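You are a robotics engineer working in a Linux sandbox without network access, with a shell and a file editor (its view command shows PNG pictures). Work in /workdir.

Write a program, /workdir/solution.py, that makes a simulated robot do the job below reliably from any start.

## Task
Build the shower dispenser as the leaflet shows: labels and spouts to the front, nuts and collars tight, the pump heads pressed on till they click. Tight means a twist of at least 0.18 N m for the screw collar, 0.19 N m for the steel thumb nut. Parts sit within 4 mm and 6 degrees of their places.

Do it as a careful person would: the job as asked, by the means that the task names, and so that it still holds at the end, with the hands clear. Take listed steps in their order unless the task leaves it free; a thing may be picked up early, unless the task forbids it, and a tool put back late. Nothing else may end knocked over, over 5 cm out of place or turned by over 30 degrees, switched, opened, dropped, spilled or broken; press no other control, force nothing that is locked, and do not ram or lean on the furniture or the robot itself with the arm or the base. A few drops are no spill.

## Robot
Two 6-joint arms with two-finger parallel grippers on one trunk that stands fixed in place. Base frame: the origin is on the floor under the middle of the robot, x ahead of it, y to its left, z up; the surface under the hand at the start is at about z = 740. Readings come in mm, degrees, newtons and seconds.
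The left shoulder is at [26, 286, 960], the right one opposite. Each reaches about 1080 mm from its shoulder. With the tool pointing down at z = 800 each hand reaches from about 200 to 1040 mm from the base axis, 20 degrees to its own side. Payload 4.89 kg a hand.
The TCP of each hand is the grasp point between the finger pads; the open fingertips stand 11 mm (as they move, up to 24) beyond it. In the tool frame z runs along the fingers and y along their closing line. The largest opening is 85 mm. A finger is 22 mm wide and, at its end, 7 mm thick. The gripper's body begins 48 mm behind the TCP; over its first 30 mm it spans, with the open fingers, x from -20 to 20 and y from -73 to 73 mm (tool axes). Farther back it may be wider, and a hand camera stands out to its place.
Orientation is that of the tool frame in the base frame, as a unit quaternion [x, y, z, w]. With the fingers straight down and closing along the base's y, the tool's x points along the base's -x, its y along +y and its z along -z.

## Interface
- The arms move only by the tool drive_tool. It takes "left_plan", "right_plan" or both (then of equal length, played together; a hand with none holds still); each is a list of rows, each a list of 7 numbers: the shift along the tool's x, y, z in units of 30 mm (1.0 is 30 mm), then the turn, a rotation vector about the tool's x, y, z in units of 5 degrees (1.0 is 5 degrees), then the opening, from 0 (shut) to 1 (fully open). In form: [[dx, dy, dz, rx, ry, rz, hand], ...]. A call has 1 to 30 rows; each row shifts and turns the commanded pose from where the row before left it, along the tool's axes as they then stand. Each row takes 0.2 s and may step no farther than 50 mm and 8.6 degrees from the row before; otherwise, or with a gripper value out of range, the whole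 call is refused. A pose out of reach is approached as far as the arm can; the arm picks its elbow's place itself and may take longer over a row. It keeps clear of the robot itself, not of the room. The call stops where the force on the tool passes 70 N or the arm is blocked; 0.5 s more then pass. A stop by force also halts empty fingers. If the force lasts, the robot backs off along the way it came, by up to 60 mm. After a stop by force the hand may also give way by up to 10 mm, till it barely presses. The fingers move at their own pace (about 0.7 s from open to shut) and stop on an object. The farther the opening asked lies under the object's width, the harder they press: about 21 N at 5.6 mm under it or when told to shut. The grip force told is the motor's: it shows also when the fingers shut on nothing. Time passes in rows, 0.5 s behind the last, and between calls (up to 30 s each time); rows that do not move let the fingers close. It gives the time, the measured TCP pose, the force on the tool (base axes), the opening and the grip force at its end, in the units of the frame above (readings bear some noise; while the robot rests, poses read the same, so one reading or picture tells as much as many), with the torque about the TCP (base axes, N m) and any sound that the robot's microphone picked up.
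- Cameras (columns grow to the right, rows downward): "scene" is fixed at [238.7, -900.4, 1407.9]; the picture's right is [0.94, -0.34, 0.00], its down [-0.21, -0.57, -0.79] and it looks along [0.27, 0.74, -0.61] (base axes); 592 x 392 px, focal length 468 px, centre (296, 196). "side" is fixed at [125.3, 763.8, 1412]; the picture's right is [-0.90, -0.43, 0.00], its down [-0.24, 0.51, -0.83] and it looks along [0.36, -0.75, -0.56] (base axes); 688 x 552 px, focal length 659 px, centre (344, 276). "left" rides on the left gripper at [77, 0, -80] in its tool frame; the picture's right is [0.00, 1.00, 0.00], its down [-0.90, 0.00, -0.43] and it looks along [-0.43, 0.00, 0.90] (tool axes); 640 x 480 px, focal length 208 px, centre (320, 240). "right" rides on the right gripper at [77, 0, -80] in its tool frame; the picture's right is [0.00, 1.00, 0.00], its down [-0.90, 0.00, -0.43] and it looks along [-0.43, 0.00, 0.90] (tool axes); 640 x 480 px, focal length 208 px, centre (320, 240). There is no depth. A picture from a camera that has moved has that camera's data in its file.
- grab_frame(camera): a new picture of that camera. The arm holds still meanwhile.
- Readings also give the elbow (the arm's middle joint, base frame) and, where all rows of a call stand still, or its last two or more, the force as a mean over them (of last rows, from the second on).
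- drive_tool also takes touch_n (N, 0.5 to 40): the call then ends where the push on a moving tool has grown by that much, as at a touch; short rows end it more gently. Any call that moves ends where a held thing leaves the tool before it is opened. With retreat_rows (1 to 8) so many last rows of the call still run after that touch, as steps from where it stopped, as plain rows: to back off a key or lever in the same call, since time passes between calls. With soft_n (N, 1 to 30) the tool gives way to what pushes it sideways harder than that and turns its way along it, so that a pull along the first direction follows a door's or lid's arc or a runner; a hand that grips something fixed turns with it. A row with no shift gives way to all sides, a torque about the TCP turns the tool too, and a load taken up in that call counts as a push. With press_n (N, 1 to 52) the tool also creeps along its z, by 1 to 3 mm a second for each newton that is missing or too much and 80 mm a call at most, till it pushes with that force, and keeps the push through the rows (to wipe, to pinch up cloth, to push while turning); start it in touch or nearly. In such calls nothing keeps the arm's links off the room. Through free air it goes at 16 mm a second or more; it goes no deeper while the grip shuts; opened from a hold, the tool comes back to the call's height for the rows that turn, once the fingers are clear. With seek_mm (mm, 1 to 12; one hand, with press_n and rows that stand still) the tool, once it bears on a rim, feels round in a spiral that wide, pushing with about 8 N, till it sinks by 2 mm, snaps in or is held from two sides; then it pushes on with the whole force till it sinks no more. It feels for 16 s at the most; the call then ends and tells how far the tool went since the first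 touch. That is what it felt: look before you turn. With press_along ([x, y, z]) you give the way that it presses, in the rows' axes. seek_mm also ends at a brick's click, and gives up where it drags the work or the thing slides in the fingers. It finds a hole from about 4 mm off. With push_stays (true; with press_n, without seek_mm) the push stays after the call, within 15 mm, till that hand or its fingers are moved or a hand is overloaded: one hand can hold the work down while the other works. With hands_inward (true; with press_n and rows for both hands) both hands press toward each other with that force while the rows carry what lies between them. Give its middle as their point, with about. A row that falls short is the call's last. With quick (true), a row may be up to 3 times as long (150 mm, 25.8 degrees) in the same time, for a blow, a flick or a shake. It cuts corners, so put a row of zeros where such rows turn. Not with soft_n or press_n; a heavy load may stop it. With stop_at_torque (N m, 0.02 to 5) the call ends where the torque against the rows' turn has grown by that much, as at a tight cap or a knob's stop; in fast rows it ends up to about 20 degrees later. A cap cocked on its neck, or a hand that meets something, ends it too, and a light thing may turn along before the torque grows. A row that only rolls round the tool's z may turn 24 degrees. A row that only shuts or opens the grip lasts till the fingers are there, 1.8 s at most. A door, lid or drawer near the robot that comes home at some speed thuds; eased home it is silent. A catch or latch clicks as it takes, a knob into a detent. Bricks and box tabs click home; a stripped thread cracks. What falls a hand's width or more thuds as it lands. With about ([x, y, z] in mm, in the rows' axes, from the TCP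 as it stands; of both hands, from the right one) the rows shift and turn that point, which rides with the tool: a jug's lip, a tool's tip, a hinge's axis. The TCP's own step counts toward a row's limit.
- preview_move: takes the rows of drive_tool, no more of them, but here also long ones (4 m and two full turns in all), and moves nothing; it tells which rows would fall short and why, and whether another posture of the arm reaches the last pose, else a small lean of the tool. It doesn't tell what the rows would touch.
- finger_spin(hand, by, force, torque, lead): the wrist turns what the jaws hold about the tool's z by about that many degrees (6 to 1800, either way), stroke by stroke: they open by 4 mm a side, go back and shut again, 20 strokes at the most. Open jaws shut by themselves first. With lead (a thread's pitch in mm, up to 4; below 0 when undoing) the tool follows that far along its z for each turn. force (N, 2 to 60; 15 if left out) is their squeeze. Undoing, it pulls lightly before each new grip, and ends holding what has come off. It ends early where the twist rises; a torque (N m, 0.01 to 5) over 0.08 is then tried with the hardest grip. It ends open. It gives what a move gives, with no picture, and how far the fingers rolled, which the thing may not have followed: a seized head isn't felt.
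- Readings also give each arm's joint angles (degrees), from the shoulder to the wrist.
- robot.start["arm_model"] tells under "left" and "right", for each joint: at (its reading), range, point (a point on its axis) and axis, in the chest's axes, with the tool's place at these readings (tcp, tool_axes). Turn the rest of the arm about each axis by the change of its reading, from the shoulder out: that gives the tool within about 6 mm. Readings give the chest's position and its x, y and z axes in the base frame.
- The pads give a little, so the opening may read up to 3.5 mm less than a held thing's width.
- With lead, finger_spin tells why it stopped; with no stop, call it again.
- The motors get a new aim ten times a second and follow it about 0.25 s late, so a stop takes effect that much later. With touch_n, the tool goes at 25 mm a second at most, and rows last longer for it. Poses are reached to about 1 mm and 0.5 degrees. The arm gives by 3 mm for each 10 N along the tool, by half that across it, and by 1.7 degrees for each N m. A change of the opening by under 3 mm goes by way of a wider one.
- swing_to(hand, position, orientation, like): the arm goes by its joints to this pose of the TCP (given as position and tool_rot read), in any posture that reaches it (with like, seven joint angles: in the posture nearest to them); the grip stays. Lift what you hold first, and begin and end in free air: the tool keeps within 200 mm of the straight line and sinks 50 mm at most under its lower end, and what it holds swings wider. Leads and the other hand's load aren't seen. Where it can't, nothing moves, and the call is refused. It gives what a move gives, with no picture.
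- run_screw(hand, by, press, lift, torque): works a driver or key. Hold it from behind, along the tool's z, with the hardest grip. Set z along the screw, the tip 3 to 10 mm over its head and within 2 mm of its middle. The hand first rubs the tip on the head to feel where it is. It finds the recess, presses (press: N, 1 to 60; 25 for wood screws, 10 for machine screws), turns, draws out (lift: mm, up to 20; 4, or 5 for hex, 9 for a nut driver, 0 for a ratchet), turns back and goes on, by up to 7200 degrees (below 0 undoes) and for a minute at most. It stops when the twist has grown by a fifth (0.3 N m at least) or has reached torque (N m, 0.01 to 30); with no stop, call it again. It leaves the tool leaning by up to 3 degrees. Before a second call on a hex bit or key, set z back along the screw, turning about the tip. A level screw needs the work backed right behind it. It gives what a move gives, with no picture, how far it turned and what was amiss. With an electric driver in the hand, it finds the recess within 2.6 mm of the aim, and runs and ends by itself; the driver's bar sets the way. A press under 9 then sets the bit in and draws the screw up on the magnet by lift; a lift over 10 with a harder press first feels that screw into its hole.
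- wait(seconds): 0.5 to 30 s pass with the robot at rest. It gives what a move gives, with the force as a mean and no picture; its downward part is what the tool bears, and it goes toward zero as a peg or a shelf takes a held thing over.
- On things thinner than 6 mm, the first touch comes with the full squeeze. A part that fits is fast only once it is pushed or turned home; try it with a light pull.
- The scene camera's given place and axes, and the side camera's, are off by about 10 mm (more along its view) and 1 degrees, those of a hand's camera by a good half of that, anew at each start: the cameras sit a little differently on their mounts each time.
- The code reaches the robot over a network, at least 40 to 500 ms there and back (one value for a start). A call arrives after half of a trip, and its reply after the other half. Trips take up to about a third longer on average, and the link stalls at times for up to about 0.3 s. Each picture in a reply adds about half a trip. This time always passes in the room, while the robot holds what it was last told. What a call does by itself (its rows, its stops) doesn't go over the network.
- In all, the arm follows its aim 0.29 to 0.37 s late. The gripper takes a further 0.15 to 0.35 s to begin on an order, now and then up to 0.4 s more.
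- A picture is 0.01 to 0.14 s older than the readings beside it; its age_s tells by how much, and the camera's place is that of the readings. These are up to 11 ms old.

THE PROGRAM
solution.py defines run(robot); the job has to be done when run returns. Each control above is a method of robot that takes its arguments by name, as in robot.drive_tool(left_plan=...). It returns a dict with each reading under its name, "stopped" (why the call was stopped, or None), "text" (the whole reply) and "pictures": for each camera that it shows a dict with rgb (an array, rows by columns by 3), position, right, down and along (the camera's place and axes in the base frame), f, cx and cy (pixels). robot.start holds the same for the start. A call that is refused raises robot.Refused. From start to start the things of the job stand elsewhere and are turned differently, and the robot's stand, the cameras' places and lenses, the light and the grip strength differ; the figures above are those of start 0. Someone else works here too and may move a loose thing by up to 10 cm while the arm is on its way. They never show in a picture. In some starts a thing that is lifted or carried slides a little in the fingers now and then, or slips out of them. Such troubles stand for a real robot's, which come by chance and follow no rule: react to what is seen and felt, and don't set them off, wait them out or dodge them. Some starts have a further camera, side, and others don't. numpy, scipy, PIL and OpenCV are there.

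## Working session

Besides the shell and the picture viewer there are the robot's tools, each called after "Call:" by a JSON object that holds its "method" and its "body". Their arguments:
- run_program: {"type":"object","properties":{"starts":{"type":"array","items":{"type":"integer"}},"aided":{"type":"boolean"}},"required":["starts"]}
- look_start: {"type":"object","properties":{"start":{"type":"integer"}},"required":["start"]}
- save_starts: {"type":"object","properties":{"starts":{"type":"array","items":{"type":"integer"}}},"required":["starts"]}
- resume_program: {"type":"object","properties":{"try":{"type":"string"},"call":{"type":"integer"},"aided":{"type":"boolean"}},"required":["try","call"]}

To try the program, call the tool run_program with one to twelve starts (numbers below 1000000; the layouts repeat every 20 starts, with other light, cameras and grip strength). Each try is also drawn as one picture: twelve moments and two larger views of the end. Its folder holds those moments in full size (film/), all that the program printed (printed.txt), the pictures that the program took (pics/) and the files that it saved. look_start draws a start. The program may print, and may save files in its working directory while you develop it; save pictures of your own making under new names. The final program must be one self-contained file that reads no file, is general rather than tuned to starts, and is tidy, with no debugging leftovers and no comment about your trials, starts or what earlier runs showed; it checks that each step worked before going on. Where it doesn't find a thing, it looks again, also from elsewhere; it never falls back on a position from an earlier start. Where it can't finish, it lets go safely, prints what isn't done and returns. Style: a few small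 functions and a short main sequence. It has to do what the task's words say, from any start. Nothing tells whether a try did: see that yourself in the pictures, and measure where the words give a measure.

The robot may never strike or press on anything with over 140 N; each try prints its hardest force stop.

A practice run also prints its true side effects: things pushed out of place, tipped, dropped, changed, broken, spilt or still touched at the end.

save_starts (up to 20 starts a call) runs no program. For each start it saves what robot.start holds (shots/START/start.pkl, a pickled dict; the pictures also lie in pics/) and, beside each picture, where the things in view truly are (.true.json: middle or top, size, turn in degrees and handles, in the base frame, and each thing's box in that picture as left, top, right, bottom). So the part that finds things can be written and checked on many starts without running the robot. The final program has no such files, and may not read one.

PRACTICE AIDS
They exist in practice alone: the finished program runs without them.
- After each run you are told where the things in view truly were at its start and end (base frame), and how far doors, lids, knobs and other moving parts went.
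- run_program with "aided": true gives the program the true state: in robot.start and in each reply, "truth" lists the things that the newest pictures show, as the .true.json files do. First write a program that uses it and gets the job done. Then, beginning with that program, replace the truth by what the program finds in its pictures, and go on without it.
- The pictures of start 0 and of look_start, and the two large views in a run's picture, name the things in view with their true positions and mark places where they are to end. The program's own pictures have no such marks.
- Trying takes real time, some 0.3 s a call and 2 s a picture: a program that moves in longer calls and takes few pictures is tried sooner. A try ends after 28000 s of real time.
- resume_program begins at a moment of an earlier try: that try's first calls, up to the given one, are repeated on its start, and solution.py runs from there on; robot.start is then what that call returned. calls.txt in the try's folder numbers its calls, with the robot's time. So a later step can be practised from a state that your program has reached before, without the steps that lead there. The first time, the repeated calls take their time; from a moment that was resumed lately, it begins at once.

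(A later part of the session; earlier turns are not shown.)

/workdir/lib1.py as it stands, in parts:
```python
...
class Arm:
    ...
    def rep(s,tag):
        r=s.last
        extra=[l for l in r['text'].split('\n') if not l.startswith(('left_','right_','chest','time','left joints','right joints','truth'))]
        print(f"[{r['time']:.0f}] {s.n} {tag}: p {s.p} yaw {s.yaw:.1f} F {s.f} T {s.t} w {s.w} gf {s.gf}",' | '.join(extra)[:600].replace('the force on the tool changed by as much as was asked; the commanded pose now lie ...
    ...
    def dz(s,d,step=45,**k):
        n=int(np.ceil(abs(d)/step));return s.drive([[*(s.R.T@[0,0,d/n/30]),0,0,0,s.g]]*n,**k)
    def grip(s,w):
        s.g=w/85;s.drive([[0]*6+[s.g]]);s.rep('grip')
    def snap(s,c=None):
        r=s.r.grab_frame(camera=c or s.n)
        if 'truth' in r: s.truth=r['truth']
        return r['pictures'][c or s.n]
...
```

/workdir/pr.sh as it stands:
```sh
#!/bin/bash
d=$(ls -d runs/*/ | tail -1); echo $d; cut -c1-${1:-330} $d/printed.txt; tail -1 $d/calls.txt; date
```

```bash
cd /workdir; ./pr.sh 400
```

```text
runs/012_start0/
[704] right dn: p [ 423.8 -319.5  766.5] yaw -0.0 F [-0.4  0.5  0.4] T [ 0.01  0.   -0.01] w 54.8 gf 0.1 
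[705] right grip: p [ 423.8 -319.5  766.5] yaw -0.0 F [0.  0.5 0. ] T [0.01 0.01 0.02] w 32.8 gf 20.9 
    truth screw collar [420.0, -320.0, 948.0] -62.0 0 [939.0, 957.0]
[714] right over: p [585.2   1.8 919.1] yaw -0.1 F [-0.3  1.  -1.1] T [-0.03  0.02 -0.03] w 32.8 gf 21.5 
    truth orange shampoo bottle [584.0, 2.0, 804.0] -100.0 0 [748.0, 861.0]
    truth pump [583.0, 2.0, 830.0] -77.0 0 [769.0, 891.0]
    truth screw collar [583.0, 2.0, 902.0] -62.0 1 [893.0, 911.0]
[716] right dn: p [586.7   0.  901.8] yaw -0.1 F [-0.2  0.3 -0.4] T [-0.01  0.    0.03] w 32.8 gf 20.6 
[728] right seek: p [585.    2.2 880. ] yaw 0.7 F [ 0.3 -0.5 -0.8] T [ 0.   -0.03 -0.01] w 32.8 gf 20.4 the right tool went since the first touch: [-0.7, 0.1, -0.2] | stopped in row 3 (right hand): it sank and bears again, or is held from two sides; the commanded pose is now the measured one
    truth orange shampoo bottle [584.0, 2.0, 805.0] -100.0 0 [748.0, 862.0]
    truth pump [583.0, 2.0, 830.0] -78.0 0 [769.0, 891.0]
    truth screw collar [583.0, 2.0, 863.0] -62.0 0 [854.0, 872.0]
[747] right spin: p [584.5   1.  878.4] yaw -59.2 F [-0.3 -0.7 -0.3] T [0.02 0.02 0.01] w 50.5 gf 0.0 fingers rolled: 240.0 | strokes: 3
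    truth orange shampoo bottle [585.0, 2.0, 804.0] -102.0 0 [748.0, 861.0]
    truth pump [585.0, 2.0, 830.0] -80.0 0 [769.0, 891.0]
    truth screw collar [585.0, 2.0, 861.0] 58.0 0 [852.0, 870.0]
[766] right spin: p [584.5   1.7 877.2] yaw -119.4 F [-0.6  0.2  0.1] T [-0.01 -0.01 -0.01] w 50.5 gf 0.1 fingers rolled: 240.0 | strokes: 2
    truth orange shampoo bottle [585.0, 2.0, 804.0] -102.0 0 [748.0, 861.0]
    truth pump [585.0, 3.0, 830.0] -80.0 0 [769.0, 891.0]
    truth screw collar [585.0, 2.0, 859.0] 178.0 0 [850.0, 868.0]
[794] right spin: p [5.847e+02 5.000e-01 8.760e+02] yaw 0.8 F [0.1 0.1 0.4] T [-0.01 -0.03  0.  ] w 50.5 gf 0.0 fingers rolled: 240.0 | strokes: 3
    truth orange shampoo bottle [585.0, 2.0, 804.0] -102.0 0 [748.0, 861.0]
    truth pump [585.0, 3.0, 830.0] -80.0 0 [769.0, 891.0]
    truth screw collar [585.0, 2.0, 857.0] -61.0 0 [848.0, 866.0]
[809] right spin: p [584.3   0.9 876.4] yaw 28.4 F [ 0.1 -0.4  0.4] T [0.03 0.   0.01] w 50.1 gf 0.0 fingers rolled: 26.0 | strokes: 2 | stopped: the twist at the wrist rose to the torque asked for
    truth orange shampoo bottle [585.0, 2.0, 804.0] -99.0 0 [748.0, 861.0]
    truth pump [585.0, 2.0, 830.0] -78.0 0 [769.0, 891.0]
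    truth screw collar [585.0, 2.0, 857.0] -71.0 0 [848.0, 866.0]
[811] right grip: p [584.3   1.  876.4] yaw 28.4 F [-0.2  0.  -0.3] T [ 0.03 -0.02  0.05] w 45.1 gf 0.1 
[823] right dn: p [ 454.3 -499.9  764.4] yaw -0.1 F [ 0.6  0.3 -0.7] T [ 0.02 -0.03  0.01] w 55.1 gf 0.2 
[825] right grip: p [ 454.3 -499.8  764.5] yaw -0.1 F [-0.3 -0.4  0.2] T [-0.02  0.01 -0.02] w 32.8 gf 20.5 
    truth screw collar [454.0, -503.0, 949.0] -122.0 0 [940.0, 958.0]
[834] right over: p [571.7 -75.5 919.2] yaw -0.1 F [-0.6 -0.5 -0.6] T [-0.02 -0.01  0.01] w 32.8 gf 20.9 
    truth cream conditioner bottle [572.0, -74.0, 804.0] -100.0 0 [748.0, 861.0]
    truth pump [573.0, -75.0, 830.0] -101.0 0 [769.0, 891.0]
    truth screw collar [574.0, -75.0, 904.0] -122.0 0 [895.0, 913.0]
[836] right dn: p [571.7 -74.  901.3] yaw -0.1 F [ 0.2 -0.2 -0.2] T [ 0.02 -0.01  0.01] w 32.8 gf 20.9 
[856] right seek: p [575.3 -75.9 890. ] yaw -0.8 F [-0.2  1.6  5.1] T [0.02 0.03 0.01] w 32.8 gf 21.0 the right tool went since the first touch: [2.6, -1.1, -0.2]
    truth cream conditioner bottle [573.0, -75.0, 805.0] -101.0 1 [748.0, 862.0]
    truth pump [574.0, -75.0, 830.0] -95.0 1 [769.0, 891.0]
    truth screw collar [578.0, -76.0, 875.0] -123.0 2 [865.0, 885.0]
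[922] right spin: p [573.6 -74.8 887.5] yaw -129.7 F [-0.4 -0.4 -0.3] T [ 0.04  0.01 -0.01] w 49.7 gf 0.0 fingers rolled: 1030.0 | strokes: 7
    truth cream conditioner bottle [572.0, -74.0, 804.0] -101.0 0 [748.0, 861.0]
    truth pump [573.0, -74.0, 830.0] -147.0 0 [769.0, 891.0]
    truth screw collar [572.0, -74.0, 857.0] -77.0 0 [848.0, 866.0]
[958] right spin: p [574.4 -74.5 890.6] yaw -4.8 F [-0.6 -0.2 -0.6] T [ 0.04  0.01 -0.02] w 18.7 gf 0.1 fingers rolled: 214.0 | strokes: 4 | stopped: it turns too hard, or the strokes slip, at about 0.16 N m
    truth cream conditioner bottle [572.0, -75.0, 804.0] -98.0 0 [748.0, 861.0]
    truth pump [572.0, -75.0, 830.0] -148.0 0 [769.0, 891.0]
    truth screw collar [572.0, -75.0, 857.0] -77.0 0 [848.0, 866.0]
[976] right spin: p [573.2 -73.4 890.6] yaw -44.7 F [-1.  -0.7  0. ] T [ 0.02 -0.01 -0.02] w 18.7 gf 0.0 fingers rolled: 160.0 | strokes: 3
    truth cream conditioner bottle [572.0, -75.0, 804.0] -102.0 0 [748.0, 861.0]
    truth pump [572.0, -75.0, 830.0] -152.0 0 [769.0, 891.0]
    truth screw collar [572.0, -75.0, 857.0] -80.0 0 [848.0, 866.0]
[994] right spin: p [572.4 -73.6 890.2] yaw -84.6 F [ 0.  -0.2  0.8] T [ 0.03  0.   -0.02] w 18.7 gf 0.2 fingers rolled: 160.0 | strokes: 2
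    truth cream conditioner bottle [572.0, -75.0, 804.0] -102.0 0 [748.0, 861.0]
    truth pump [572.0, -75.0, 830.0] -153.0 0 [769.0, 891.0]
    truth screw collar [572.0, -75.0, 857.0] -80.0 0 [848.0, 866.0]
[996] right grip: p [572.4 -73.6 890.3] yaw -84.6 F [ 0.3 -0.4  0. ] T [0.   0.01 0.  ] w 44.7 gf 0.0 
[1012] right dn: p [ 541.9 -434.9  766.1] yaw 0.1 F [-0.5 -0.1  0.1] T [-0.03  0.   -0.02] w 54.8 gf 0.0 
[1015] right grip: p [ 542.9 -435.1  766.1] yaw 0.1 F [ 0.  -0.3  0.7] T [0.02 0.03 0.01] w 32.7 gf 20.6 
    truth screw collar [548.0, -434.0, 948.0] -84.0 0 [939.0, 957.0]
[1027] right over: p [ 559.4 -152.9  918.9] yaw 0.1 F [ 0.6 -0.3  0.5] T [ 0.02 -0.01  0.02] w 32.7 gf 21.0 
    truth green body wash bottle [558.0, -152.0, 804.0] -100.0 0 [748.0, 861.0]
    truth pump [559.0, -150.0, 830.0] -90.0 0 [769.0, 891.0]
    truth screw collar [561.0, -153.0, 902.0] -84.0 1 [892.0, 911.0]
[1029] right dn: p [ 557.6 -153.1  901.8] yaw 0.1 F [ 0.4 -0.2  0.2] T [0.   0.   0.03] w 32.7 gf 20.2 
[1054] right seek: p [ 557.3 -153.8  886.6] yaw -1.0 F [ 0.1 -0.6  0.8] T [ 0.01 -0.01  0.  ] w 32.7 gf 21.0 the right tool went since the first touch: [-1.0, -1.8, -5.4] | stopped in row 3 (right hand): it sank and bears again, or is held from two sides; the commanded pose is now the measured one
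    truth green body wash bottle [559.0, -152.0, 804.0] -101.0 0 [748.0, 861.0]
    truth pump [559.0, -153.0, 830.0] -88.0 0 [769.0, 891.0]
    truth screw collar [559.0, -154.0, 870.0] -84.0 1 [861.0, 879.0]
[1129] right spin: p [ 558.1 -151.8  882.1] yaw -10.4 F [-0.1 -0.4 -0.2] T [0.   0.01 0.03] w 50.0 gf 0.0 fingers rolled: 888.0 | strokes: 8 | stopped: the twist at the wrist rose to the torque asked for
    truth green body wash bottle [558.0, -152.0, 804.0] -99.0 0 [748.0, 861.0]
    truth pump [558.0, -151.0, 830.0] -157.0 0 [769.0, 891.0]
    truth screw collar [558.0, -152.0, 857.0] 130.0 0 [848.0, 866.0]
[1131] right grip: p [ 558.1 -151.8  882.1] yaw -10.4 F [ 0.2 -0.3 -0.5] T [0.   0.   0.02] w 44.7 gf 0.1 
[1147] left dn: p [437.6 134.1 768.4] yaw 0.9 F [-0.8 -0.5 -0.2] T [-0.05  0.02  0.02] w 45.8 gf 0.1 
[1149] left grip: p [437.6 134.1 768.4] yaw 0.9 F [-0.4 -0.4  0.8] T [ 0.03  0.   -0.01] w 24.7 gf 21.2 
    truth pump head [427.0, 136.0, 951.0] -89.0 0 [941.0, 961.0]
[1155] left over: p [585.4   1.4 920.4] yaw -9.9 F [-0.9 -0.4 -0.2] T [-0.02  0.02  0.01] w 24.7 gf 20.4 
    truth orange shampoo bottle [585.0, 2.0, 804.0] -99.0 0 [748.0, 861.0]
    truth pump [585.0, 2.0, 830.0] -77.0 0 [769.0, 891.0]
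    truth pump head [575.0, 4.0, 902.0] -100.0 1 [892.0, 912.0]
450 1155.1 s grab_frame
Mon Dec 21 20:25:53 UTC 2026
```

```bash
cd /workdir; ls; echo; cat lib1.py; echo ------; cat solution.py | tail -60; cat pr.sh
```

```text
alltruth.py
ba1.py
crop.py
ef.py
geo.py
he0L.pkl
he0R.pkl
lib0.py
lib1.py
m1.py
m2.py
m3.py
m4.py
m4b.py
mont.py
pics
pr.sh
runs
shots
solution.py
start0
v

import numpy as np, cv2, json, pickle
from scipy.spatial.transform import Rotation as Rot
DOWN=np.diag([-1.,1,-1])
def Rz(a): return Rot.from_euler('z',a,degrees=True).as_matrix()
def Ry(a): return Rot.from_euler('y',a,degrees=True).as_matrix()
def wrap(a): return (a+180)%360-180
def tool(yaw,tilt=0): return Rz(yaw)@Ry(-tilt)@DOWN
def tip(w): return 11+.92*(np.sqrt(57.15**2-(w/2-4.93)**2)-43.05)
KEEP=('ft_force','torque','gripper_width','grasp_force','position')
class Arm:
    def __init__(s,robot,name):
        s.r=robot;s.n=name;s.take(robot.start);s.g=0.0 if s.gf>5 else min(1,s.w/85)
    def take(s,r):
        s.last=r;s.p=np.array(r[s.n+'_position'],float);s.R=Rot.from_quat(r[s.n+'_tool_rot']).as_matrix();s.w=r[s.n+'_gripper_width']
        s.f=np.array(r[s.n+'_ft_force']);s.t=np.array(r[s.n+'_torque']);s.gf=r[s.n+'_grasp_force']
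        s.yaw=np.degrees(np.arctan2(-s.R[0,1],s.R[1,1]));s.tilt=np.degrees(np.arctan2(-s.R[2,0],-s.R[2,2]))
        j=r[s.n+'_joint angles'];head=j[0]*(-1 if s.n=='left' else 1);s.yaw=head+wrap(s.yaw-head)
        return r
    def rep(s,tag):
        r=s.last
        extra=[l for l in r['text'].split('\n') if not l.startswith(('left_','right_','chest','time','left joints','right joints','truth'))]
        print(f"[{r['time']:.0f}] {s.n} {tag}: p {s.p} yaw {s.yaw:.1f} F {s.f} T {s.t} w {s.w} gf {s.gf}",' | '.join(extra)[:600].replace('the force on the tool changed by as much as was asked; the commanded pose now lies on the row\'s line, as far along as the tool got','TOUCH'))
    def drive(s,rows,**k):
        for i in range(0,len(rows),30):
            r=s.take(s.r.drive_tool(**{s.n+'_plan':[[float(x) for x in q] for q in rows[i:i+30]]},**k))
            if r['stopped']: break
        return r
    def path(s,p,yaw,tilt,step):
        n=int(max(1,np.ceil(np.linalg.norm(p-s.p)/step),np.ceil(np.hypot(yaw-s.yaw,tilt-s.tilt)/8)));rows=[];R=s.R
        for i in range(1,n+1):
            R1=tool(s.yaw+(yaw-s.yaw)*i/n,s.tilt+(tilt-s.tilt)*i/n)
            rows.append([*(R.T@(p-s.p)/n/30),*(Rot.from_matrix(R.T@R1).as_rotvec(degrees=True)/5),s.g]);R=R1
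        return rows
    def go(s,p,yaw=None,tilt=None,g=None,step=45,tol=None,**k):
        if g is not None: s.g=g
        p=np.array(p,float);yaw=s.yaw if yaw is None else yaw;tilt=round(s.tilt/5)*5 if tilt is None else tilt
        r=s.drive(s.path(p,yaw,tilt,step),**k)
        if r['stopped'] and 'touch_n' not in k: s.rep('STOPPED')
        for i in range(8 if tol else 0):
            if np.linalg.norm((s.p-p)[:2])<tol and abs(s.yaw-yaw)<.25: break
            rows=s.path(p,yaw,tilt,step);rows[0][:6]=np.array(rows[0][:6])*.7;s.drive(rows)
        return r
    def dz(s,d,step=45,**k):
        n=int(np.ceil(abs(d)/step));return s.drive([[*(s.R.T@[0,0,d/n/30]),0,0,0,s.g]]*n,**k)
    def grip(s,w):
        s.g=w/85;s.drive([[0]*6+[s.g]]);s.rep('grip')
    def snap(s,c=None):
        r=s.r.grab_frame(camera=c or s.n)
        if 'truth' in r: s.truth=r['truth']
        return r['pictures'][c or s.n]
    def tell(s,*names):
        for t in getattr(s,'truth',[]):
            if any(n in t['name']+'$' for n in names): print('    truth',*[v for k,v in t.items() if k not in('box','size')])
    def weigh(s):
        s.take(s.r.wait(seconds=1.5));s.rep('weigh')
BR=np.array([572.0,-75.3,740]);BA=-99.8
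def at(x,y,z): return BR+Rz(BA)@[x,y,z]
------
    def drive(s,rows,**k):
        for i in range(0,len(rows),30):
            r=s.take(s.r.drive_tool(**{s.n+'_plan':[[float(x) for x in q] for q in rows[i:i+30]]},**k))
            if r['stopped']: break
        return r
    def path(s,p,yaw,tilt,step):
        n=int(max(1,np.ceil(np.linalg.norm(p-s.p)/step),np.ceil(np.hypot(yaw-s.yaw,tilt-s.tilt)/8)));rows=[];R=s.R
        for i in range(1,n+1):
            R1=tool(s.yaw+(yaw-s.yaw)*i/n,s.tilt+(tilt-s.tilt)*i/n)
            rows.append([*(R.T@(p-s.p)/n/30),*(Rot.from_matrix(R.T@R1).as_rotvec(degrees=True)/5),s.g]);R=R1
        return rows
    def go(s,p,yaw=None,tilt=None,g=None,step=45,tol=None,**k):
        if g is not None: s.g=g
        p=np.array(p,float);yaw=s.yaw if yaw is None else yaw;tilt=round(s.tilt/5)*5 if tilt is None else tilt
        r=s.drive(s.path(p,yaw,tilt,step),**k)
        if r['stopped'] and 'touch_n' not in k: s.rep('STOPPED')
        for i in range(8 if tol else 0):
            if np.linalg.norm((s.p-p)[:2])<tol and abs(s.yaw-yaw)<.25: break
            rows=s.path(p,yaw,tilt,step);rows[0][:6]=np.array(rows[0][:6])*.7;s.drive(rows)
        return r
    def dz(s,d,step=45,**k):
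        n=int(np.ceil(abs(d)/step));return s.drive([[*(s.R.T@[0,0,d/n/30]),0,0,0,s.g]]*n,**k)
    def grip(s,w):
        s.g=w/85;s.drive([[0]*6+[s.g]]);s.rep('grip')
    def snap(s,c=None):
        r=s.r.grab_frame(camera=c or s.n)
        if 'truth' in r: s.truth=r['truth']
        return r['pictures'][c or s.n]
    def tell(s,*names):
        for t in getattr(s,'truth',[]):
            if any(n in t['name']+'$' for n in names): print('    truth',*[v for k,v in t.items() if k not in('box','size')])
    def weigh(s):
        s.take(s.r.wait(seconds=1.5));s.rep('weigh')
BR=np.array([572.0,-75.3,740]);BA=-99.8
def at(x,y,z): return BR+Rz(BA)@[x,y,z]
def run(robot):
    robot.start=robot.wait(seconds=.5)
    L=Arm(robot,'left');A=Arm(robot,'right')
    def tell(a,n):
        for t in a.truth:
            if (n in t['name']+'$' or 'bottle' in t['name'] or t['name']=='pump') and np.linalg.norm(np.array(t['centre'][:2])-a.p[:2])<25: print('    truth',*[v for k,v in t.items() if k not in('box','size')])
    for (x,y),k in (((422,-319),-1),((456,-501),0),((544,-436),1)):
        A.go([A.p[0],A.p[1],970]);A.go([x,y,970],0,g=55/85);A.go([x,y,810],0,tol=.5);A.snap()
        A.go([x,y,743+tip(33)],step=10,touch_n=8);A.rep('dn');A.grip(0);A.snap();A.dz(200);A.snap();tell(A,'collar')
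        A.go(at(78*k,0,220),0);A.snap();A.go(at(78*k,0,150.5+3+tip(33)+3),0,tol=.4);A.rep('over');A.snap();tell(A,'collar')
        A.dz(-18,step=3,touch_n=3);A.rep('dn');A.go([*at(78*k,0,0)[:2],A.p[2]],tol=.4);A.snap()
        A.drive([[0]*6+[0]]*3,press_n=6,seek_mm=3);A.rep('seek');A.snap();tell(A,'collar')
        for i in range(8):
            r=A.take(robot.finger_spin(hand='right',by=240 if k==-1 else 1800,force=15,torque=.3,lead=3.0));A.rep('spin');A.snap();tell(A,'collar')
            if r['stopped']: break
        if k==0:
            for tq in (.4,.6):
                A.take(robot.finger_spin(hand='right',by=160,force=60,torque=tq,lead=3.0));A.rep('spin');A.snap();tell(A,'collar')
        A.grip(45);A.dz(70);A.snap()
    A.go([450,-480,1050],0)
    L.take(robot.wait(seconds=.5))
    x,y,a=438.9,134.4,-89.1;k=-1
    L.go([x,y,950],a+90,g=45/85);L.snap();L.go([x,y,810],a+90,tol=.5);L.snap()
    L.go([x,y,743+tip(24)],step=10,touch_n=8);L.rep('dn');L.grip(0);L.snap();L.dz(200);L.snap();tell(L,'head')
    L.go(at(78*k,0,220),BA+90);L.snap();L.go(at(78*k,0,150.5+3+tip(24)+3),BA+90,tol=.4);L.rep('over');L.snap();tell(L,'head')
#!/bin/bash
d=$(ls -d runs/*/ | tail -1); echo $d; cut -c1-${1:-330} $d/printed.txt; tail -1 $d/calls.txt; date
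```

```bash
cd /workdir; cat ef.py; echo -----; cat m1.py; echo -----; cat m3.py; echo -----; cat m4b.py; echo ----; cat geo.py; cat alltruth.py
```

```text
# measuring tool: fits edge models with free dimensions to pictures
import cv2,glob,numpy as np
from geo import cam
from scipy.optimize import least_squares
from scipy.ndimage import map_coordinates
from scipy.spatial.transform import Rotation as Rot
def load(f):
    c=cam(f[:-3]+'json');c['bgr']=cv2.imread(f);c['im']=cv2.GaussianBlur(np.sqrt(c['bgr'].astype(np.float32)*255),(0,0),.6);c['M']=np.stack([c['right'],c['down'],c['along']],1);c['file']=f;return c
def pose(c,he): return c['position']+c['M']@he[:3], c['M']@Rot.from_rotvec(np.radians(he[3:])).as_matrix()
def pr(c,he,P):
    p,M=pose(c,he);q=(P-p)@M;return q[:,:2]/np.maximum(q[:,2:],1e-3)*c['f']+[c['cx']-.5,c['cy']-.5]
def seg(a,b,n=10,m=.08):
    a=np.array(a,float);b=np.array(b,float);t=np.linspace(m,1-m,n)[:,None];return np.c_[a+(b-a)*t,np.tile((b-a)/np.linalg.norm(b-a),(n,1))]
def circ(x,y,z,r,n=20,a0=0,a1=2*np.pi):
    a=np.linspace(a0,a1,n,endpoint=False)+(a1-a0)/n/2;return np.c_[x+r*np.cos(a),y+r*np.sin(a),np.full(n,z),-np.sin(a),np.cos(a),np.zeros(n)]
def side(eye,x,y,r,z0,z1,n=6):
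    d=eye[:2]-[x,y];a=np.arctan2(d[1],d[0]);b=np.arccos(min(.99,r/np.linalg.norm(d)))
    return np.vstack([seg([x+r*np.cos(a+s*b),y+r*np.sin(a+s*b),z0],[x+r*np.cos(a+s*b),y+r*np.sin(a+s*b),z1],n) for s in(-1,1)])
def arc(eye,x,y,z,r,near=True,n=10):
    d=eye[:2]-[x,y];a=np.arctan2(d[1],d[0])+(0 if near else np.pi);return circ(x,y,z,r,n,a-1.2,a+1.2)
def place(E,x,y,yaw,z=740):
    R=Rot.from_euler('z',yaw,degrees=True).as_matrix();return np.c_[E[:,:3]@R.T+[x,y,z],E[:,3:]@R.T]
def local(eye,x,y,yaw,z=740):
    return Rot.from_euler('z',yaw,degrees=True).as_matrix().T@(eye-[x,y,z])
def search(c,he,E,w):
    uv=pr(c,he,E[:,:3]);t=pr(c,he,E[:,:3]+E[:,3:]*.5)-uv;t/=np.linalg.norm(t,axis=1)[:,None]+1e-9;n=np.c_[-t[:,1],t[:,0]]
    s=np.arange(-w-.5,w+.51,.25);S=uv[:,None]+n[:,None]*s[None,:,None]
    I=sum(np.stack([map_coordinates(c['im'][...,k],[(S+t[:,None]*o)[...,1],(S+t[:,None]*o)[...,0]],order=1,mode='nearest') for k in range(3)],-1) for o in(-1,0,1))/3
    G=np.linalg.norm(I[:,4:]-I[:,:-4],axis=2);k=G.argmax(1);ok=(k>0)&(k<G.shape[1]-1);k=k.clip(1,G.shape[1]-2);i=np.arange(len(k))
    off=s[2:-2][k]+.25*.5*(G[i,k-1]-G[i,k+1])/(G[i,k-1]-2*G[i,k]+G[i,k+1]-1e-9)
    ok&=(G[i,k]>6)&(uv[:,0]>4)&(uv[:,0]<635)&(uv[:,1]>4)&(uv[:,1]<475)
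    ok&=~((uv[:,1]>c.get('vmax',275))&((abs(uv[:,0]-318)>65)|(uv[:,1]>375)))
    return uv+n*off[:,None],n,ok
def fit(model,P,free,cs,ws=(4,3,2,1.5,1.5),out=None,quiet=False):
    P=dict(P)
    def he(P): return np.array([P[k] for k in('hx','hy','hz','rx','ry','rz')])
    for w in ws:
        eyes=[pose(c,he(P))[0] for c in cs]
        obs=[search(c,he(P),model(P,e,c),w) for c,e in zip(cs,eyes)]
        def res(x):
            Q={**P,**dict(zip(free,x))}
            return np.concatenate([(((pr(c,he(Q),model(Q,e,c)[:,:3])-o[0])*o[1]).sum(1))[o[2]] for c,e,o in zip(cs,eyes,obs)]+[.01*(x-x0)])
        x0=np.array([P[k] for k in free],float)
        if free:
            s=least_squares(res,x0,loss='cauchy',f_scale=max(.3,w/5));P.update(zip(free,s.x))
    if free and not quiet:
        sd=np.sqrt(np.diag(np.linalg.inv(s.jac.T@s.jac)))*.3
        print(' '.join(f'{k}={P[k]:.2f}({d:.2f})' for k,d in zip(free,sd)),'med',np.median(abs(s.fun)).round(2),len(s.fun))
    if out:
        from mont import mont
        ims=[]
        for c,e in zip(cs,eyes):
            uv=pr(c,he(P),model(P,e,c)[:,:3]);uv=uv[(uv>0).all(1)&(uv<[640,480]).all(1)]
            if not len(uv): continue
            a=np.maximum(uv.min(0)-15,0).astype(int);b=(uv.max(0)+15).astype(int);im=c['bgr'][a[1]:b[1],a[0]:b[0]]
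            z=min(900/im.shape[1],500/im.shape[0]);im=cv2.resize((255*(im/255)**.7).astype(np.uint8),None,fx=z,fy=z,interpolation=cv2.INTER_CUBIC)
            for q in uv: cv2.circle(im,tuple(((q-a+.5)*z).astype(int).tolist()),1,(0,0,255),-1)
            ims.append(im)
        mont(ims[:6],out,2)
    return P
HE=dict(hx=0,hy=0,hz=0,rx=0,ry=0,rz=0)
-----
from ef import *
import pickle
fs=sorted(glob.glob('runs/004_start0/pics/*left.png'))[1:]
cs=[load(f) for f in fs]
def nuts(P,eye,c):
    return np.vstack([circ(P['x%d'%i],P['y%d'%i],P['nz'],r) for i in(0,1) for r in(P['ro'],P['ri'])])
def bar(P,eye,c):
    e=local(eye,P['bx'],P['by'],P['ba']);L=P['L']/2;W=P['W']/2
    z=lambda v:(20-P['T'] if v else 20)
    E=[seg([-L,s*W,z(s*e[1]>W)],[L,s*W,z(s*e[1]>W)],30) for s in(-1,1)]+[seg([s*L,-W,z(s*e[0]>L)],[s*L,W,z(s*e[0]>L)],8) for s in(-1,1)]
    E+=[circ(k*P['pitch'],0,20,P['R']) for k in(-1,0,1)]+[circ(k*P['ends'],0,20,P['r'],10) for k in(-1,1)]
    return place(np.vstack(E),P['bx'],P['by'],P['ba'])
P=dict(HE,x0=524,y0=130,x1=557,y1=234,nz=750,ro=12,ri=3,bx=464,by=-100,ba=-90,L=306,W=40,T=8,pitch=80,R=15,ends=138,r=4)
if __name__=='__main__':
    both=lambda P,e,c:np.vstack([nuts(P,e,c),bar(P,e,c)])
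    P=fit(both,P,list(HE),cs,(12,10,8,6,4))
    P=fit(both,P,[k for k in P if k not in('L',)],cs,(5,4,3,2,2,1.5,1.5),out='v/a.png')
    pickle.dump(P,open('he0L.pkl','wb'))
-----
from ef import *
import pickle
fs=sorted(glob.glob('runs/004_start0/pics/*left.png'))[1:]
cs=[load(f) for f in fs]
P0=pickle.load(open('he0L.pkl','rb'));H={k:P0[k] for k in HE}
def bracket(P,eye,c):
    e=local(eye,P['x'],P['y'],P['a']);E=[];h=P['h'];z=P['zb']
    for k in(-1,0,1):
        cx=78*k;E+=[seg([cx-h,s*h,z],[cx+h,s*h,z]) for s in(-1,1)]+[seg([cx+s*h,-h,z],[cx+s*h,h,z]) for s in(-1,1)]
    for s in(-1,1):
        E+=[side(e,s*137,0,P['rp'],30,85),side(e,s*137,0,P['rs'],100,112,4),arc(e,s*137,0,P['zs'],P['rp'],n=6),arc(e,s*137,0,P['zt'],P['rs']-.7,False,5)]
        E+=[seg([s*P['L'],P['yf'],P['zp']],[s*P['L'],P['yw'],P['zp']]),seg([s*P['L'],P['yw'],P['zp']],[s*P['L'],P['yw'],P['zw']]),seg([s*115,P['yf'],P['zp']],[s*P['L'],P['yf'],P['zp']])]
    E+=[seg([-P['L'],P['yb'],P['zw']],[P['L'],P['yb'],P['zw']],30)]
    return place(np.vstack(E),P['x'],P['y'],P['a'])
P=dict(H,x=572,y=-75,a=-100,h=26.5,zb=24,rp=7,rs=3,zs=94,zt=117,L=158,yf=-32,yw=33,yb=35,zp=4,zw=64)
P=fit(bracket,P,['x','y','a'],cs[:3],(4,3,2))
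P=fit(bracket,P,[k for k in P if k not in HE],cs[:3],(3,2,2,1.5,1.5),out='v/a.png')
def head(P,eye,c):
    O=[]
    for i in range(3):
        x,y,a=P['x%d'%i],P['y%d'%i],P['a%d'%i];e=local(eye,x,y,a);w=P['w']
        E=[side(e,0,0,P['r'],2,17,4),arc(e,0,0,0,P['r']),arc(e,0,0,P['zt'],P['r']-.5,False)]
        E+=[seg([s*w,-14,P['z0'] if s*e[0]>w else P['z1']],[s*w,-P['l']+2,P['z0'] if s*e[0]>w else P['z1']],6) for s in(-1,1)]
        E+=[seg([-w,-P['l'],P['z0'] if -e[1]>P['l'] else P['z1']],[w,-P['l'],P['z0'] if -e[1]>P['l'] else P['z1']],3,.3)]
        O.append(place(np.vstack(E),x,y,a))
    return np.vstack(O)
P=dict(H,r=12,zt=20,w=3.5,z0=13,z1=19,l=36)
for i,(x,y,a) in enumerate([(427,134,-89),(476,184,-110),(497,254,-75)]):
    P['x%d'%i]=x-11.7*np.sin(np.radians(a));P['y%d'%i]=y+11.7*np.cos(np.radians(a));P['a%d'%i]=a
print(P)
P=fit(head,P,[k for k in P if k not in HE],cs,(3,2,2,1.5,1.5),out='v/b.png')
def bottle(P,eye,c):
    O=[]
    for i in range(2):
        x,y,a=P['x%d'%i],P['y%d'%i],P['a%d'%i];e=local(eye,x,y,a);w=P['w'];k=P['k']
        C=np.array([[1,1],[-1,1],[-1,-1],[1,-1]]);N=np.array([[0,1],[-1,0],[0,-1],[1,0]]);vis=N@e[:2]>w
        E=[circ(0,0,P['zt'],P['ri']),arc(e,0,0,P['zt'],P['ro'],False)]
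        for j in range(4):
            z=0 if vis[j] else P['zs']
            E.append(seg([*C[j]*w,z],[*C[(j+1)%4]*w,z],6,.15))
            if vis[j]!=vis[j-1]: E.append(seg([*C[j]*(w-k),5],[*C[j]*(w-k),80],8))
        O.append(place(np.vstack(E),x,y,a))
    return np.vstack(O)
P=dict(H,x0=487,y0=412,a0=-27,x1=715,y1=253,a1=126,w=25,k=1,zt=113,zs=88,ri=9,ro=12.5)
P=fit(bottle,P,['k','zt','zs','ri','ro','w'],[cs[2],cs[8],cs[9],cs[10]],(4,3,2,2,1.5,1.5),out='v/c.png')
-----
from ef import *
import pickle
from m1 import bar
fs=sorted(glob.glob('runs/004_start0/pics/*right.png'))[1:6]
cs=[load(f) for f in fs]
P0=pickle.load(open('he0L.pkl','rb'))
C=[[422,-319,758],[544,-436,758],[456,-501,758]]
obs=[(0,2,1120-960,44),(0,1,1181-960,124),(1,1,1646-1440,66),(2,2,243,523-360),(2,0,368,500-360),(3,2,729-480,564-360),(3,1,783-480,627-360),(4,2,1210-960,552-360)]
s=least_squares(lambda h:np.concatenate([pr(cs[i],h,np.array([C[k]],float))[0]-np.array([u,v])/.75 for i,k,u,v in obs]+[h*[.1,.1,.1,1,1,1]]),np.zeros(6));print(s.x,s.fun.round(1))
def col(P,eye,c):
    return np.vstack([circ(P['x%d'%i],P['y%d'%i],P['nz'],r) for i in(0,1,2) for r in(P['ro'],P['ri'])]+[bar(P,eye,c)])
P=dict(P0,**dict(zip(HE,s.x)));P.update(x0=422,y0=-319,x1=544,y1=-436,x2=456,y2=-501,nz=758,ro=15,ri=7,bx=464)
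P=fit(col,P,list(HE)+['ro','ri'],cs,(3,2,2,1.5,1.5),out='v/a.png')
def pump(P,eye,c):
    E=[]
    for y in(-340,-400,-460):
        x=P['x'];y=y+P['dy']
        E+=[arc(eye,x,y,P['zf0'],P['rf']),side(eye,x,y,P['rb'],846,856,4),side(eye,x,y,P['rs'],862,867,3),arc(eye,x,y,P['zb'],P['rb'],n=6),arc(eye,x,y,P['zt'],P['rs']-1,False,n=5),side(eye,x,y,P['rt'],755,790,4),side(eye,x,y,P['rl'],808,812,2)]
        a=np.arctan2(eye[1]-y,eye[0]-x);E+=[circ(x,y,P['zf1'],P['rf'],4,a+1.6,a+2.3),circ(x,y,P['zf1'],P['rf'],4,a-2.3,a-1.6)]
    return np.vstack(E)
P.update(x=599,dy=0,zf0=834,zf1=836,rf=12,rb=6,rs=4,zb=858,zt=870,rt=2,rl=7)
P=fit(pump,P,'x dy zf0 zf1 rf rb rs zb zt rt rl'.split(),cs[:2],(3,2,2,1.5,1.5),out='v/b.png')
pickle.dump(P,open('he0R.pkl','wb'))
----
import numpy as np,json,pickle
def cam(f):
    c=json.load(open(f)); return {k:(np.array(v) if isinstance(v,list) else v) for k,v in c.items()}
def ray(c,u,v):
    d=c['along']+c['right']*(u-c['cx'])/c['f']+c['down']*(v-c['cy'])/c['f']; return d/np.linalg.norm(d)
def hit(c,u,v,z):
    d=ray(c,u,v); return c['position']+d*(z-c['position'][2])/d[2]
def proj(c,p):
    d=np.asarray(p,float)-c['position']; w=d@c['along']
    return np.stack([c['cx']+c['f']*(d@c['right'])/w,c['cy']+c['f']*(d@c['down'])/w],-1)
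def tri(obs):
    A=np.zeros((3,3));b=np.zeros(3)
    for c,u,v in obs:
        d=ray(c,u,v);M=np.eye(3)-np.outer(d,d);A+=M;b+=M@c['position']
    return np.linalg.solve(A,b)
import json,glob,pickle
def truth(s):
    T={}
    for f in glob.glob(f'shots/{s}/pics/*.true.json'):
        for t in json.load(open(f))['things']:
            T[(t['name'],tuple(t['centre']))]=t
    return list(T.values())
if __name__=='__main__':
  for s in range(20):
    st=pickle.load(open(f'shots/{s}/start.pkl','rb'))
    print('---',s,list(st['pictures']),st['left_position'],st['right_position'],st['chest position'], [round(p['f']) for p in st['pictures'].values()])
    for t in sorted(truth(s),key=lambda t:t['name']):
        print('   ',t['name'],t['centre'],t['size'],t['yaw'],t['foot_top_z'])
```

```bash
cd /workdir; ls runs; cat lib1.py > solution.py; cat >> solution.py <<'EOF'
def run(robot):
    robot.start=robot.wait(seconds=.5)
    L=Arm(robot,'left');A=Arm(robot,'right')
    def tell(a,n):
        for t in a.truth:
            if (n in t['name']+'$' or 'bottle' in t['name'] or t['name']=='pump') and np.linalg.norm(np.array(t['centre'][:2])-a.p[:2])<25: print('    truth',*[v for k,v in t.items() if k not in('box','size')])
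    L.rep('start');L.snap();tell(L,'head')
    for i in range(12):
        L.dz(-2,step=2);L.rep('dn');L.snap();tell(L,'head')
        if L.f[2]>45: break
    L.grip(40);L.snap();tell(L,'head');L.dz(60);L.snap();tell(L,'head')
EOF
```

```text
002_start1
003_start0
004_start0
005_start0
006_start0
007_start0
008_start0
009_start0
010_start0
011_start0
012_start0
```

Call:
{"method": "resume_program", "body": {"try": "012", "call": 450, "aided": true}}

```text
refused: try: one of 003_start0, 004_start0, 005_start0, 006_start0, 007_start0, 008_start0, 009_start0, 010_start0, 011_start0, 012_start0
```

Call:
{"method": "resume_program", "body": {"try": "012_start0", "call": 450, "aided": true}}

```text
start 0: the program ran to its end; ended at 1134 s after 30 calls; force stops 0; side effects: none; picture: runs/013_start0/film.png
truly, at the start (base frame, mm): dispenser bracket middle [574.0, -76.0, 799.0], turned -100.0 degrees; orange shampoo bottle middle [487.0, 412.0, 796.0], turned -27.0 degrees; pump middle [599.0, -340.0, 809.0], turned -90.0 degrees; cream conditioner bottle middle [715.0, 253.0, 796.0], turned 126.0 degrees; pump middle [599.0, -400.0, 809.0], turned -90.0 degrees; green body wash bottle middle [837.0, 77.0, 796.0], turned 8.0 degrees; pump middle [599.0, -460.0, 809.0], turned -90.0 degrees; lock bar middle [464.0, -100.0, 756.0], turned -90.0 degrees; screw collar middle [422.0, -319.0, 749.0], turned -62.0 degrees; pump head middle [427.0, 134.0, 750.0], turned -89.0 degrees; screw collar middle [544.0, -436.0, 749.0], turned -85.0 degrees; pump head middle [476.0, 184.0, 750.0], turned -110.0 degrees; screw collar middle [456.0, -501.0, 749.0], turned -122.0 degrees; pump head middle [497.0, 254.0, 750.0], turned -75.0 degrees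; steel thumb nut middle [524.0, 130.0, 747.0], turned -73.0 degrees; steel thumb nut middle [557.0, 234.0, 747.0], turned 7.0 degrees
truly, at the end (base frame, mm): dispenser bracket middle [574.0, -75.0, 799.0], turned -100.0 degrees; orange shampoo bottle middle [585.0, 2.0, 804.0], turned -98.0 degrees; pump middle [586.0, 2.0, 830.0], turned -75.0 degrees; cream conditioner bottle middle [572.0, -75.0, 804.0], turned -102.0 degrees; pump middle [572.0, -75.0, 830.0], turned -101.0 degrees; green body wash bottle middle [558.0, -151.0, 804.0], turned -101.0 degrees; pump middle [558.0, -150.0, 830.0], turned -7.0 degrees; lock bar middle [572.0, -76.0, 837.0], turned -100.0 degrees; screw collar middle [585.0, 2.0, 857.0], turned -69.0 degrees; pump head middle [427.0, 134.0, 750.0], turned -89.0 degrees; screw collar middle [556.0, -155.0, 881.0], turned -38.0 degrees; pump head middle [476.0, 184.0, 750.0], turned -110.0 degrees; screw collar middle [572.0, -75.0, 857.0], turned -138.0 degrees; pump head middle [497.0, 254.0, 750.0], turned -75.0 degrees; steel thumb nut middle [595.0, 60.0, 848.0], turned -95.0 degrees; steel thumb nut middle [548.0, -210.0, 848.0], turned -20.0 degrees
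[1118] left start: p [ 608.4   77.6 1140. ] yaw -9.8 F [ 0.3  0.8 -0.4] T [ 0.02 -0.04 -0.03] w 0.0 gf 17.2 
[1119] left dn: p [ 609.7   78.3 1137.8] yaw -9.8 F [0.9 0.4 0.3] T [ 0.02  0.01 -0.01] w 0.0 gf 16.8 
[1120] left dn: p [ 608.8   78.6 1135.3] yaw -9.8 F [-0.2  0.  -0.1] T [-0.01  0.03 -0.01] w 0.0 gf 17.3 
[1121] left dn: p [ 609.    78.4 1133.4] yaw -9.8 F [-0.7  0.3  0.5] T [ 0.01  0.   -0.02] w 0.0 gf 17.2 
[1122] left dn: p [ 608.8   78.4 1131.4] yaw -9.8 F [ 0.2  0.5 -1.5] T [0.02 0.   0.01] w 0.0 gf 17.3 
[1123] left dn: p [ 609.8   78.1 1129.3] yaw -9.8 F [-0.3  0.3 -0.4] T [0.02 0.02 0.01] w 0.0 gf 17.0 
[1124] left dn: p [ 609.    78.4 1127.3] yaw -9.8 F [-0.7  0.1  0.4] T [ 0.01  0.02 -0.01] w 0.0 gf 17.1 
[1125] left dn: p [ 609.8   78.  1125.2] yaw -9.8 F [ 0.1 -0.1  0. ] T [ 0.04 -0.03  0.01] w 0.0 gf 17.5 
[1126] left dn: p [ 610.    78.1 1122. ] yaw -9.8 F [ 0.  -0.5  0.4] T [-0.04  0.03  0.01] w 0.0 gf 17.4 
[1128] left dn: p [ 610.3   79.  1121. ] yaw -9.8 F [ 0.3 -0.4 -0.4] T [-0.03  0.03 -0.01] w 0.0 gf 16.8 
[1128] left dn: p [ 610.3   79.1 1119.3] yaw -9.8 F [ 0.1 -0.7  0. ] T [ 0.01 -0.01 -0.01] w 0.0 gf 17.3 
[1130] left dn: p [ 610.2   78.9 1116.9] yaw -9.8 F [-0.7  0.3  0. ] T [-0.01  0.04 -0.04] w 0.0 gf 16.5 
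[1131] left dn: p [ 610.1   79.  1115. ] yaw -9.8 F [-0.2  0.1 -0.1] T [ 0.    0.01 -0.01] w 0.0 gf 16.9 
[1132] left grip: p [ 610.1   79.  1115. ] yaw -9.8 F [-0.5  0.9  0.5] T [-0.03  0.02 -0.01] w 40.1 gf 0.1
```

```bash
cd /workdir; wc -l runs/012_start0/calls.txt runs/013_start0/calls.txt; head -3 runs/012_start0/calls.txt | cut -c1-200; tail -50 runs/012_start0/calls.txt | cut -c1-200; echo; sed -n '440,456p' runs/013_start0/calls.txt | cut -c1-200
```

```text
  450 runs/012_start0/calls.txt
  480 runs/013_start0/calls.txt
  930 total
1 1.9 s drive_tool
2 3.9 s drive_tool
3 3.9 s grab_frame
401 1019.8 s drive_tool
402 1020.7 s drive_tool
403 1021.6 s drive_tool
404 1022.5 s drive_tool
405 1023.4 s drive_tool
406 1024.3 s drive_tool
407 1025.2 s drive_tool
408 1026.1 s drive_tool
409 1027.0 s drive_tool
410 1027.1 s grab_frame
411 1029.1 s drive_tool
412 1030.0 s drive_tool
413 1030.9 s drive_tool
414 1031.8 s drive_tool
415 1032.7 s drive_tool
416 1033.6 s drive_tool
417 1034.5 s drive_tool
418 1035.4 s drive_tool
419 1036.3 s drive_tool
420 1037.2 s drive_tool
421 1037.3 s grab_frame
422 1054.4 s drive_tool
423 1054.5 s grab_frame
424 1129.2 s finger_spin
425 1129.3 s grab_frame
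426 1130.7 s drive_tool
427 1131.9 s drive_tool
428 1132.0 s grab_frame
429 1134.4 s drive_tool
430 1135.5 s wait
431 1137.4 s drive_tool
432 1137.5 s grab_frame
433 1139.0 s drive_tool
434 1139.9 s drive_tool
435 1140.8 s drive_tool
436 1141.8 s drive_tool
437 1142.7 s drive_tool
438 1143.6 s drive_tool
439 1144.5 s drive_tool
440 1144.6 s grab_frame
441 1147.0 s drive_tool
442 1149.2 s drive_tool
443 1149.3 s grab_frame
444 1151.0 s drive_tool
445 1151.1 s grab_frame
446 1153.0 s drive_tool
447 1153.1 s grab_frame
448 1154.1 s drive_tool
449 1155.0 s drive_tool
450 1155.1 s grab_frame

440 1106.2 s grab_frame
441 1107.2 s drive_tool
442 1109.3 s drive_tool
443 1109.4 s grab_frame
444 1111.2 s drive_tool
445 1111.3 s grab_frame
446 1113.9 s drive_tool
447 1114.0 s grab_frame
448 1115.8 s drive_tool
449 1116.7 s drive_tool
450 1116.8 s grab_frame
451 1118.0 s wait
452 1118.0 s grab_frame
453 1119.0 s drive_tool
454 1119.1 s grab_frame
455 1120.1 s drive_tool
456 1120.2 s grab_frame
```

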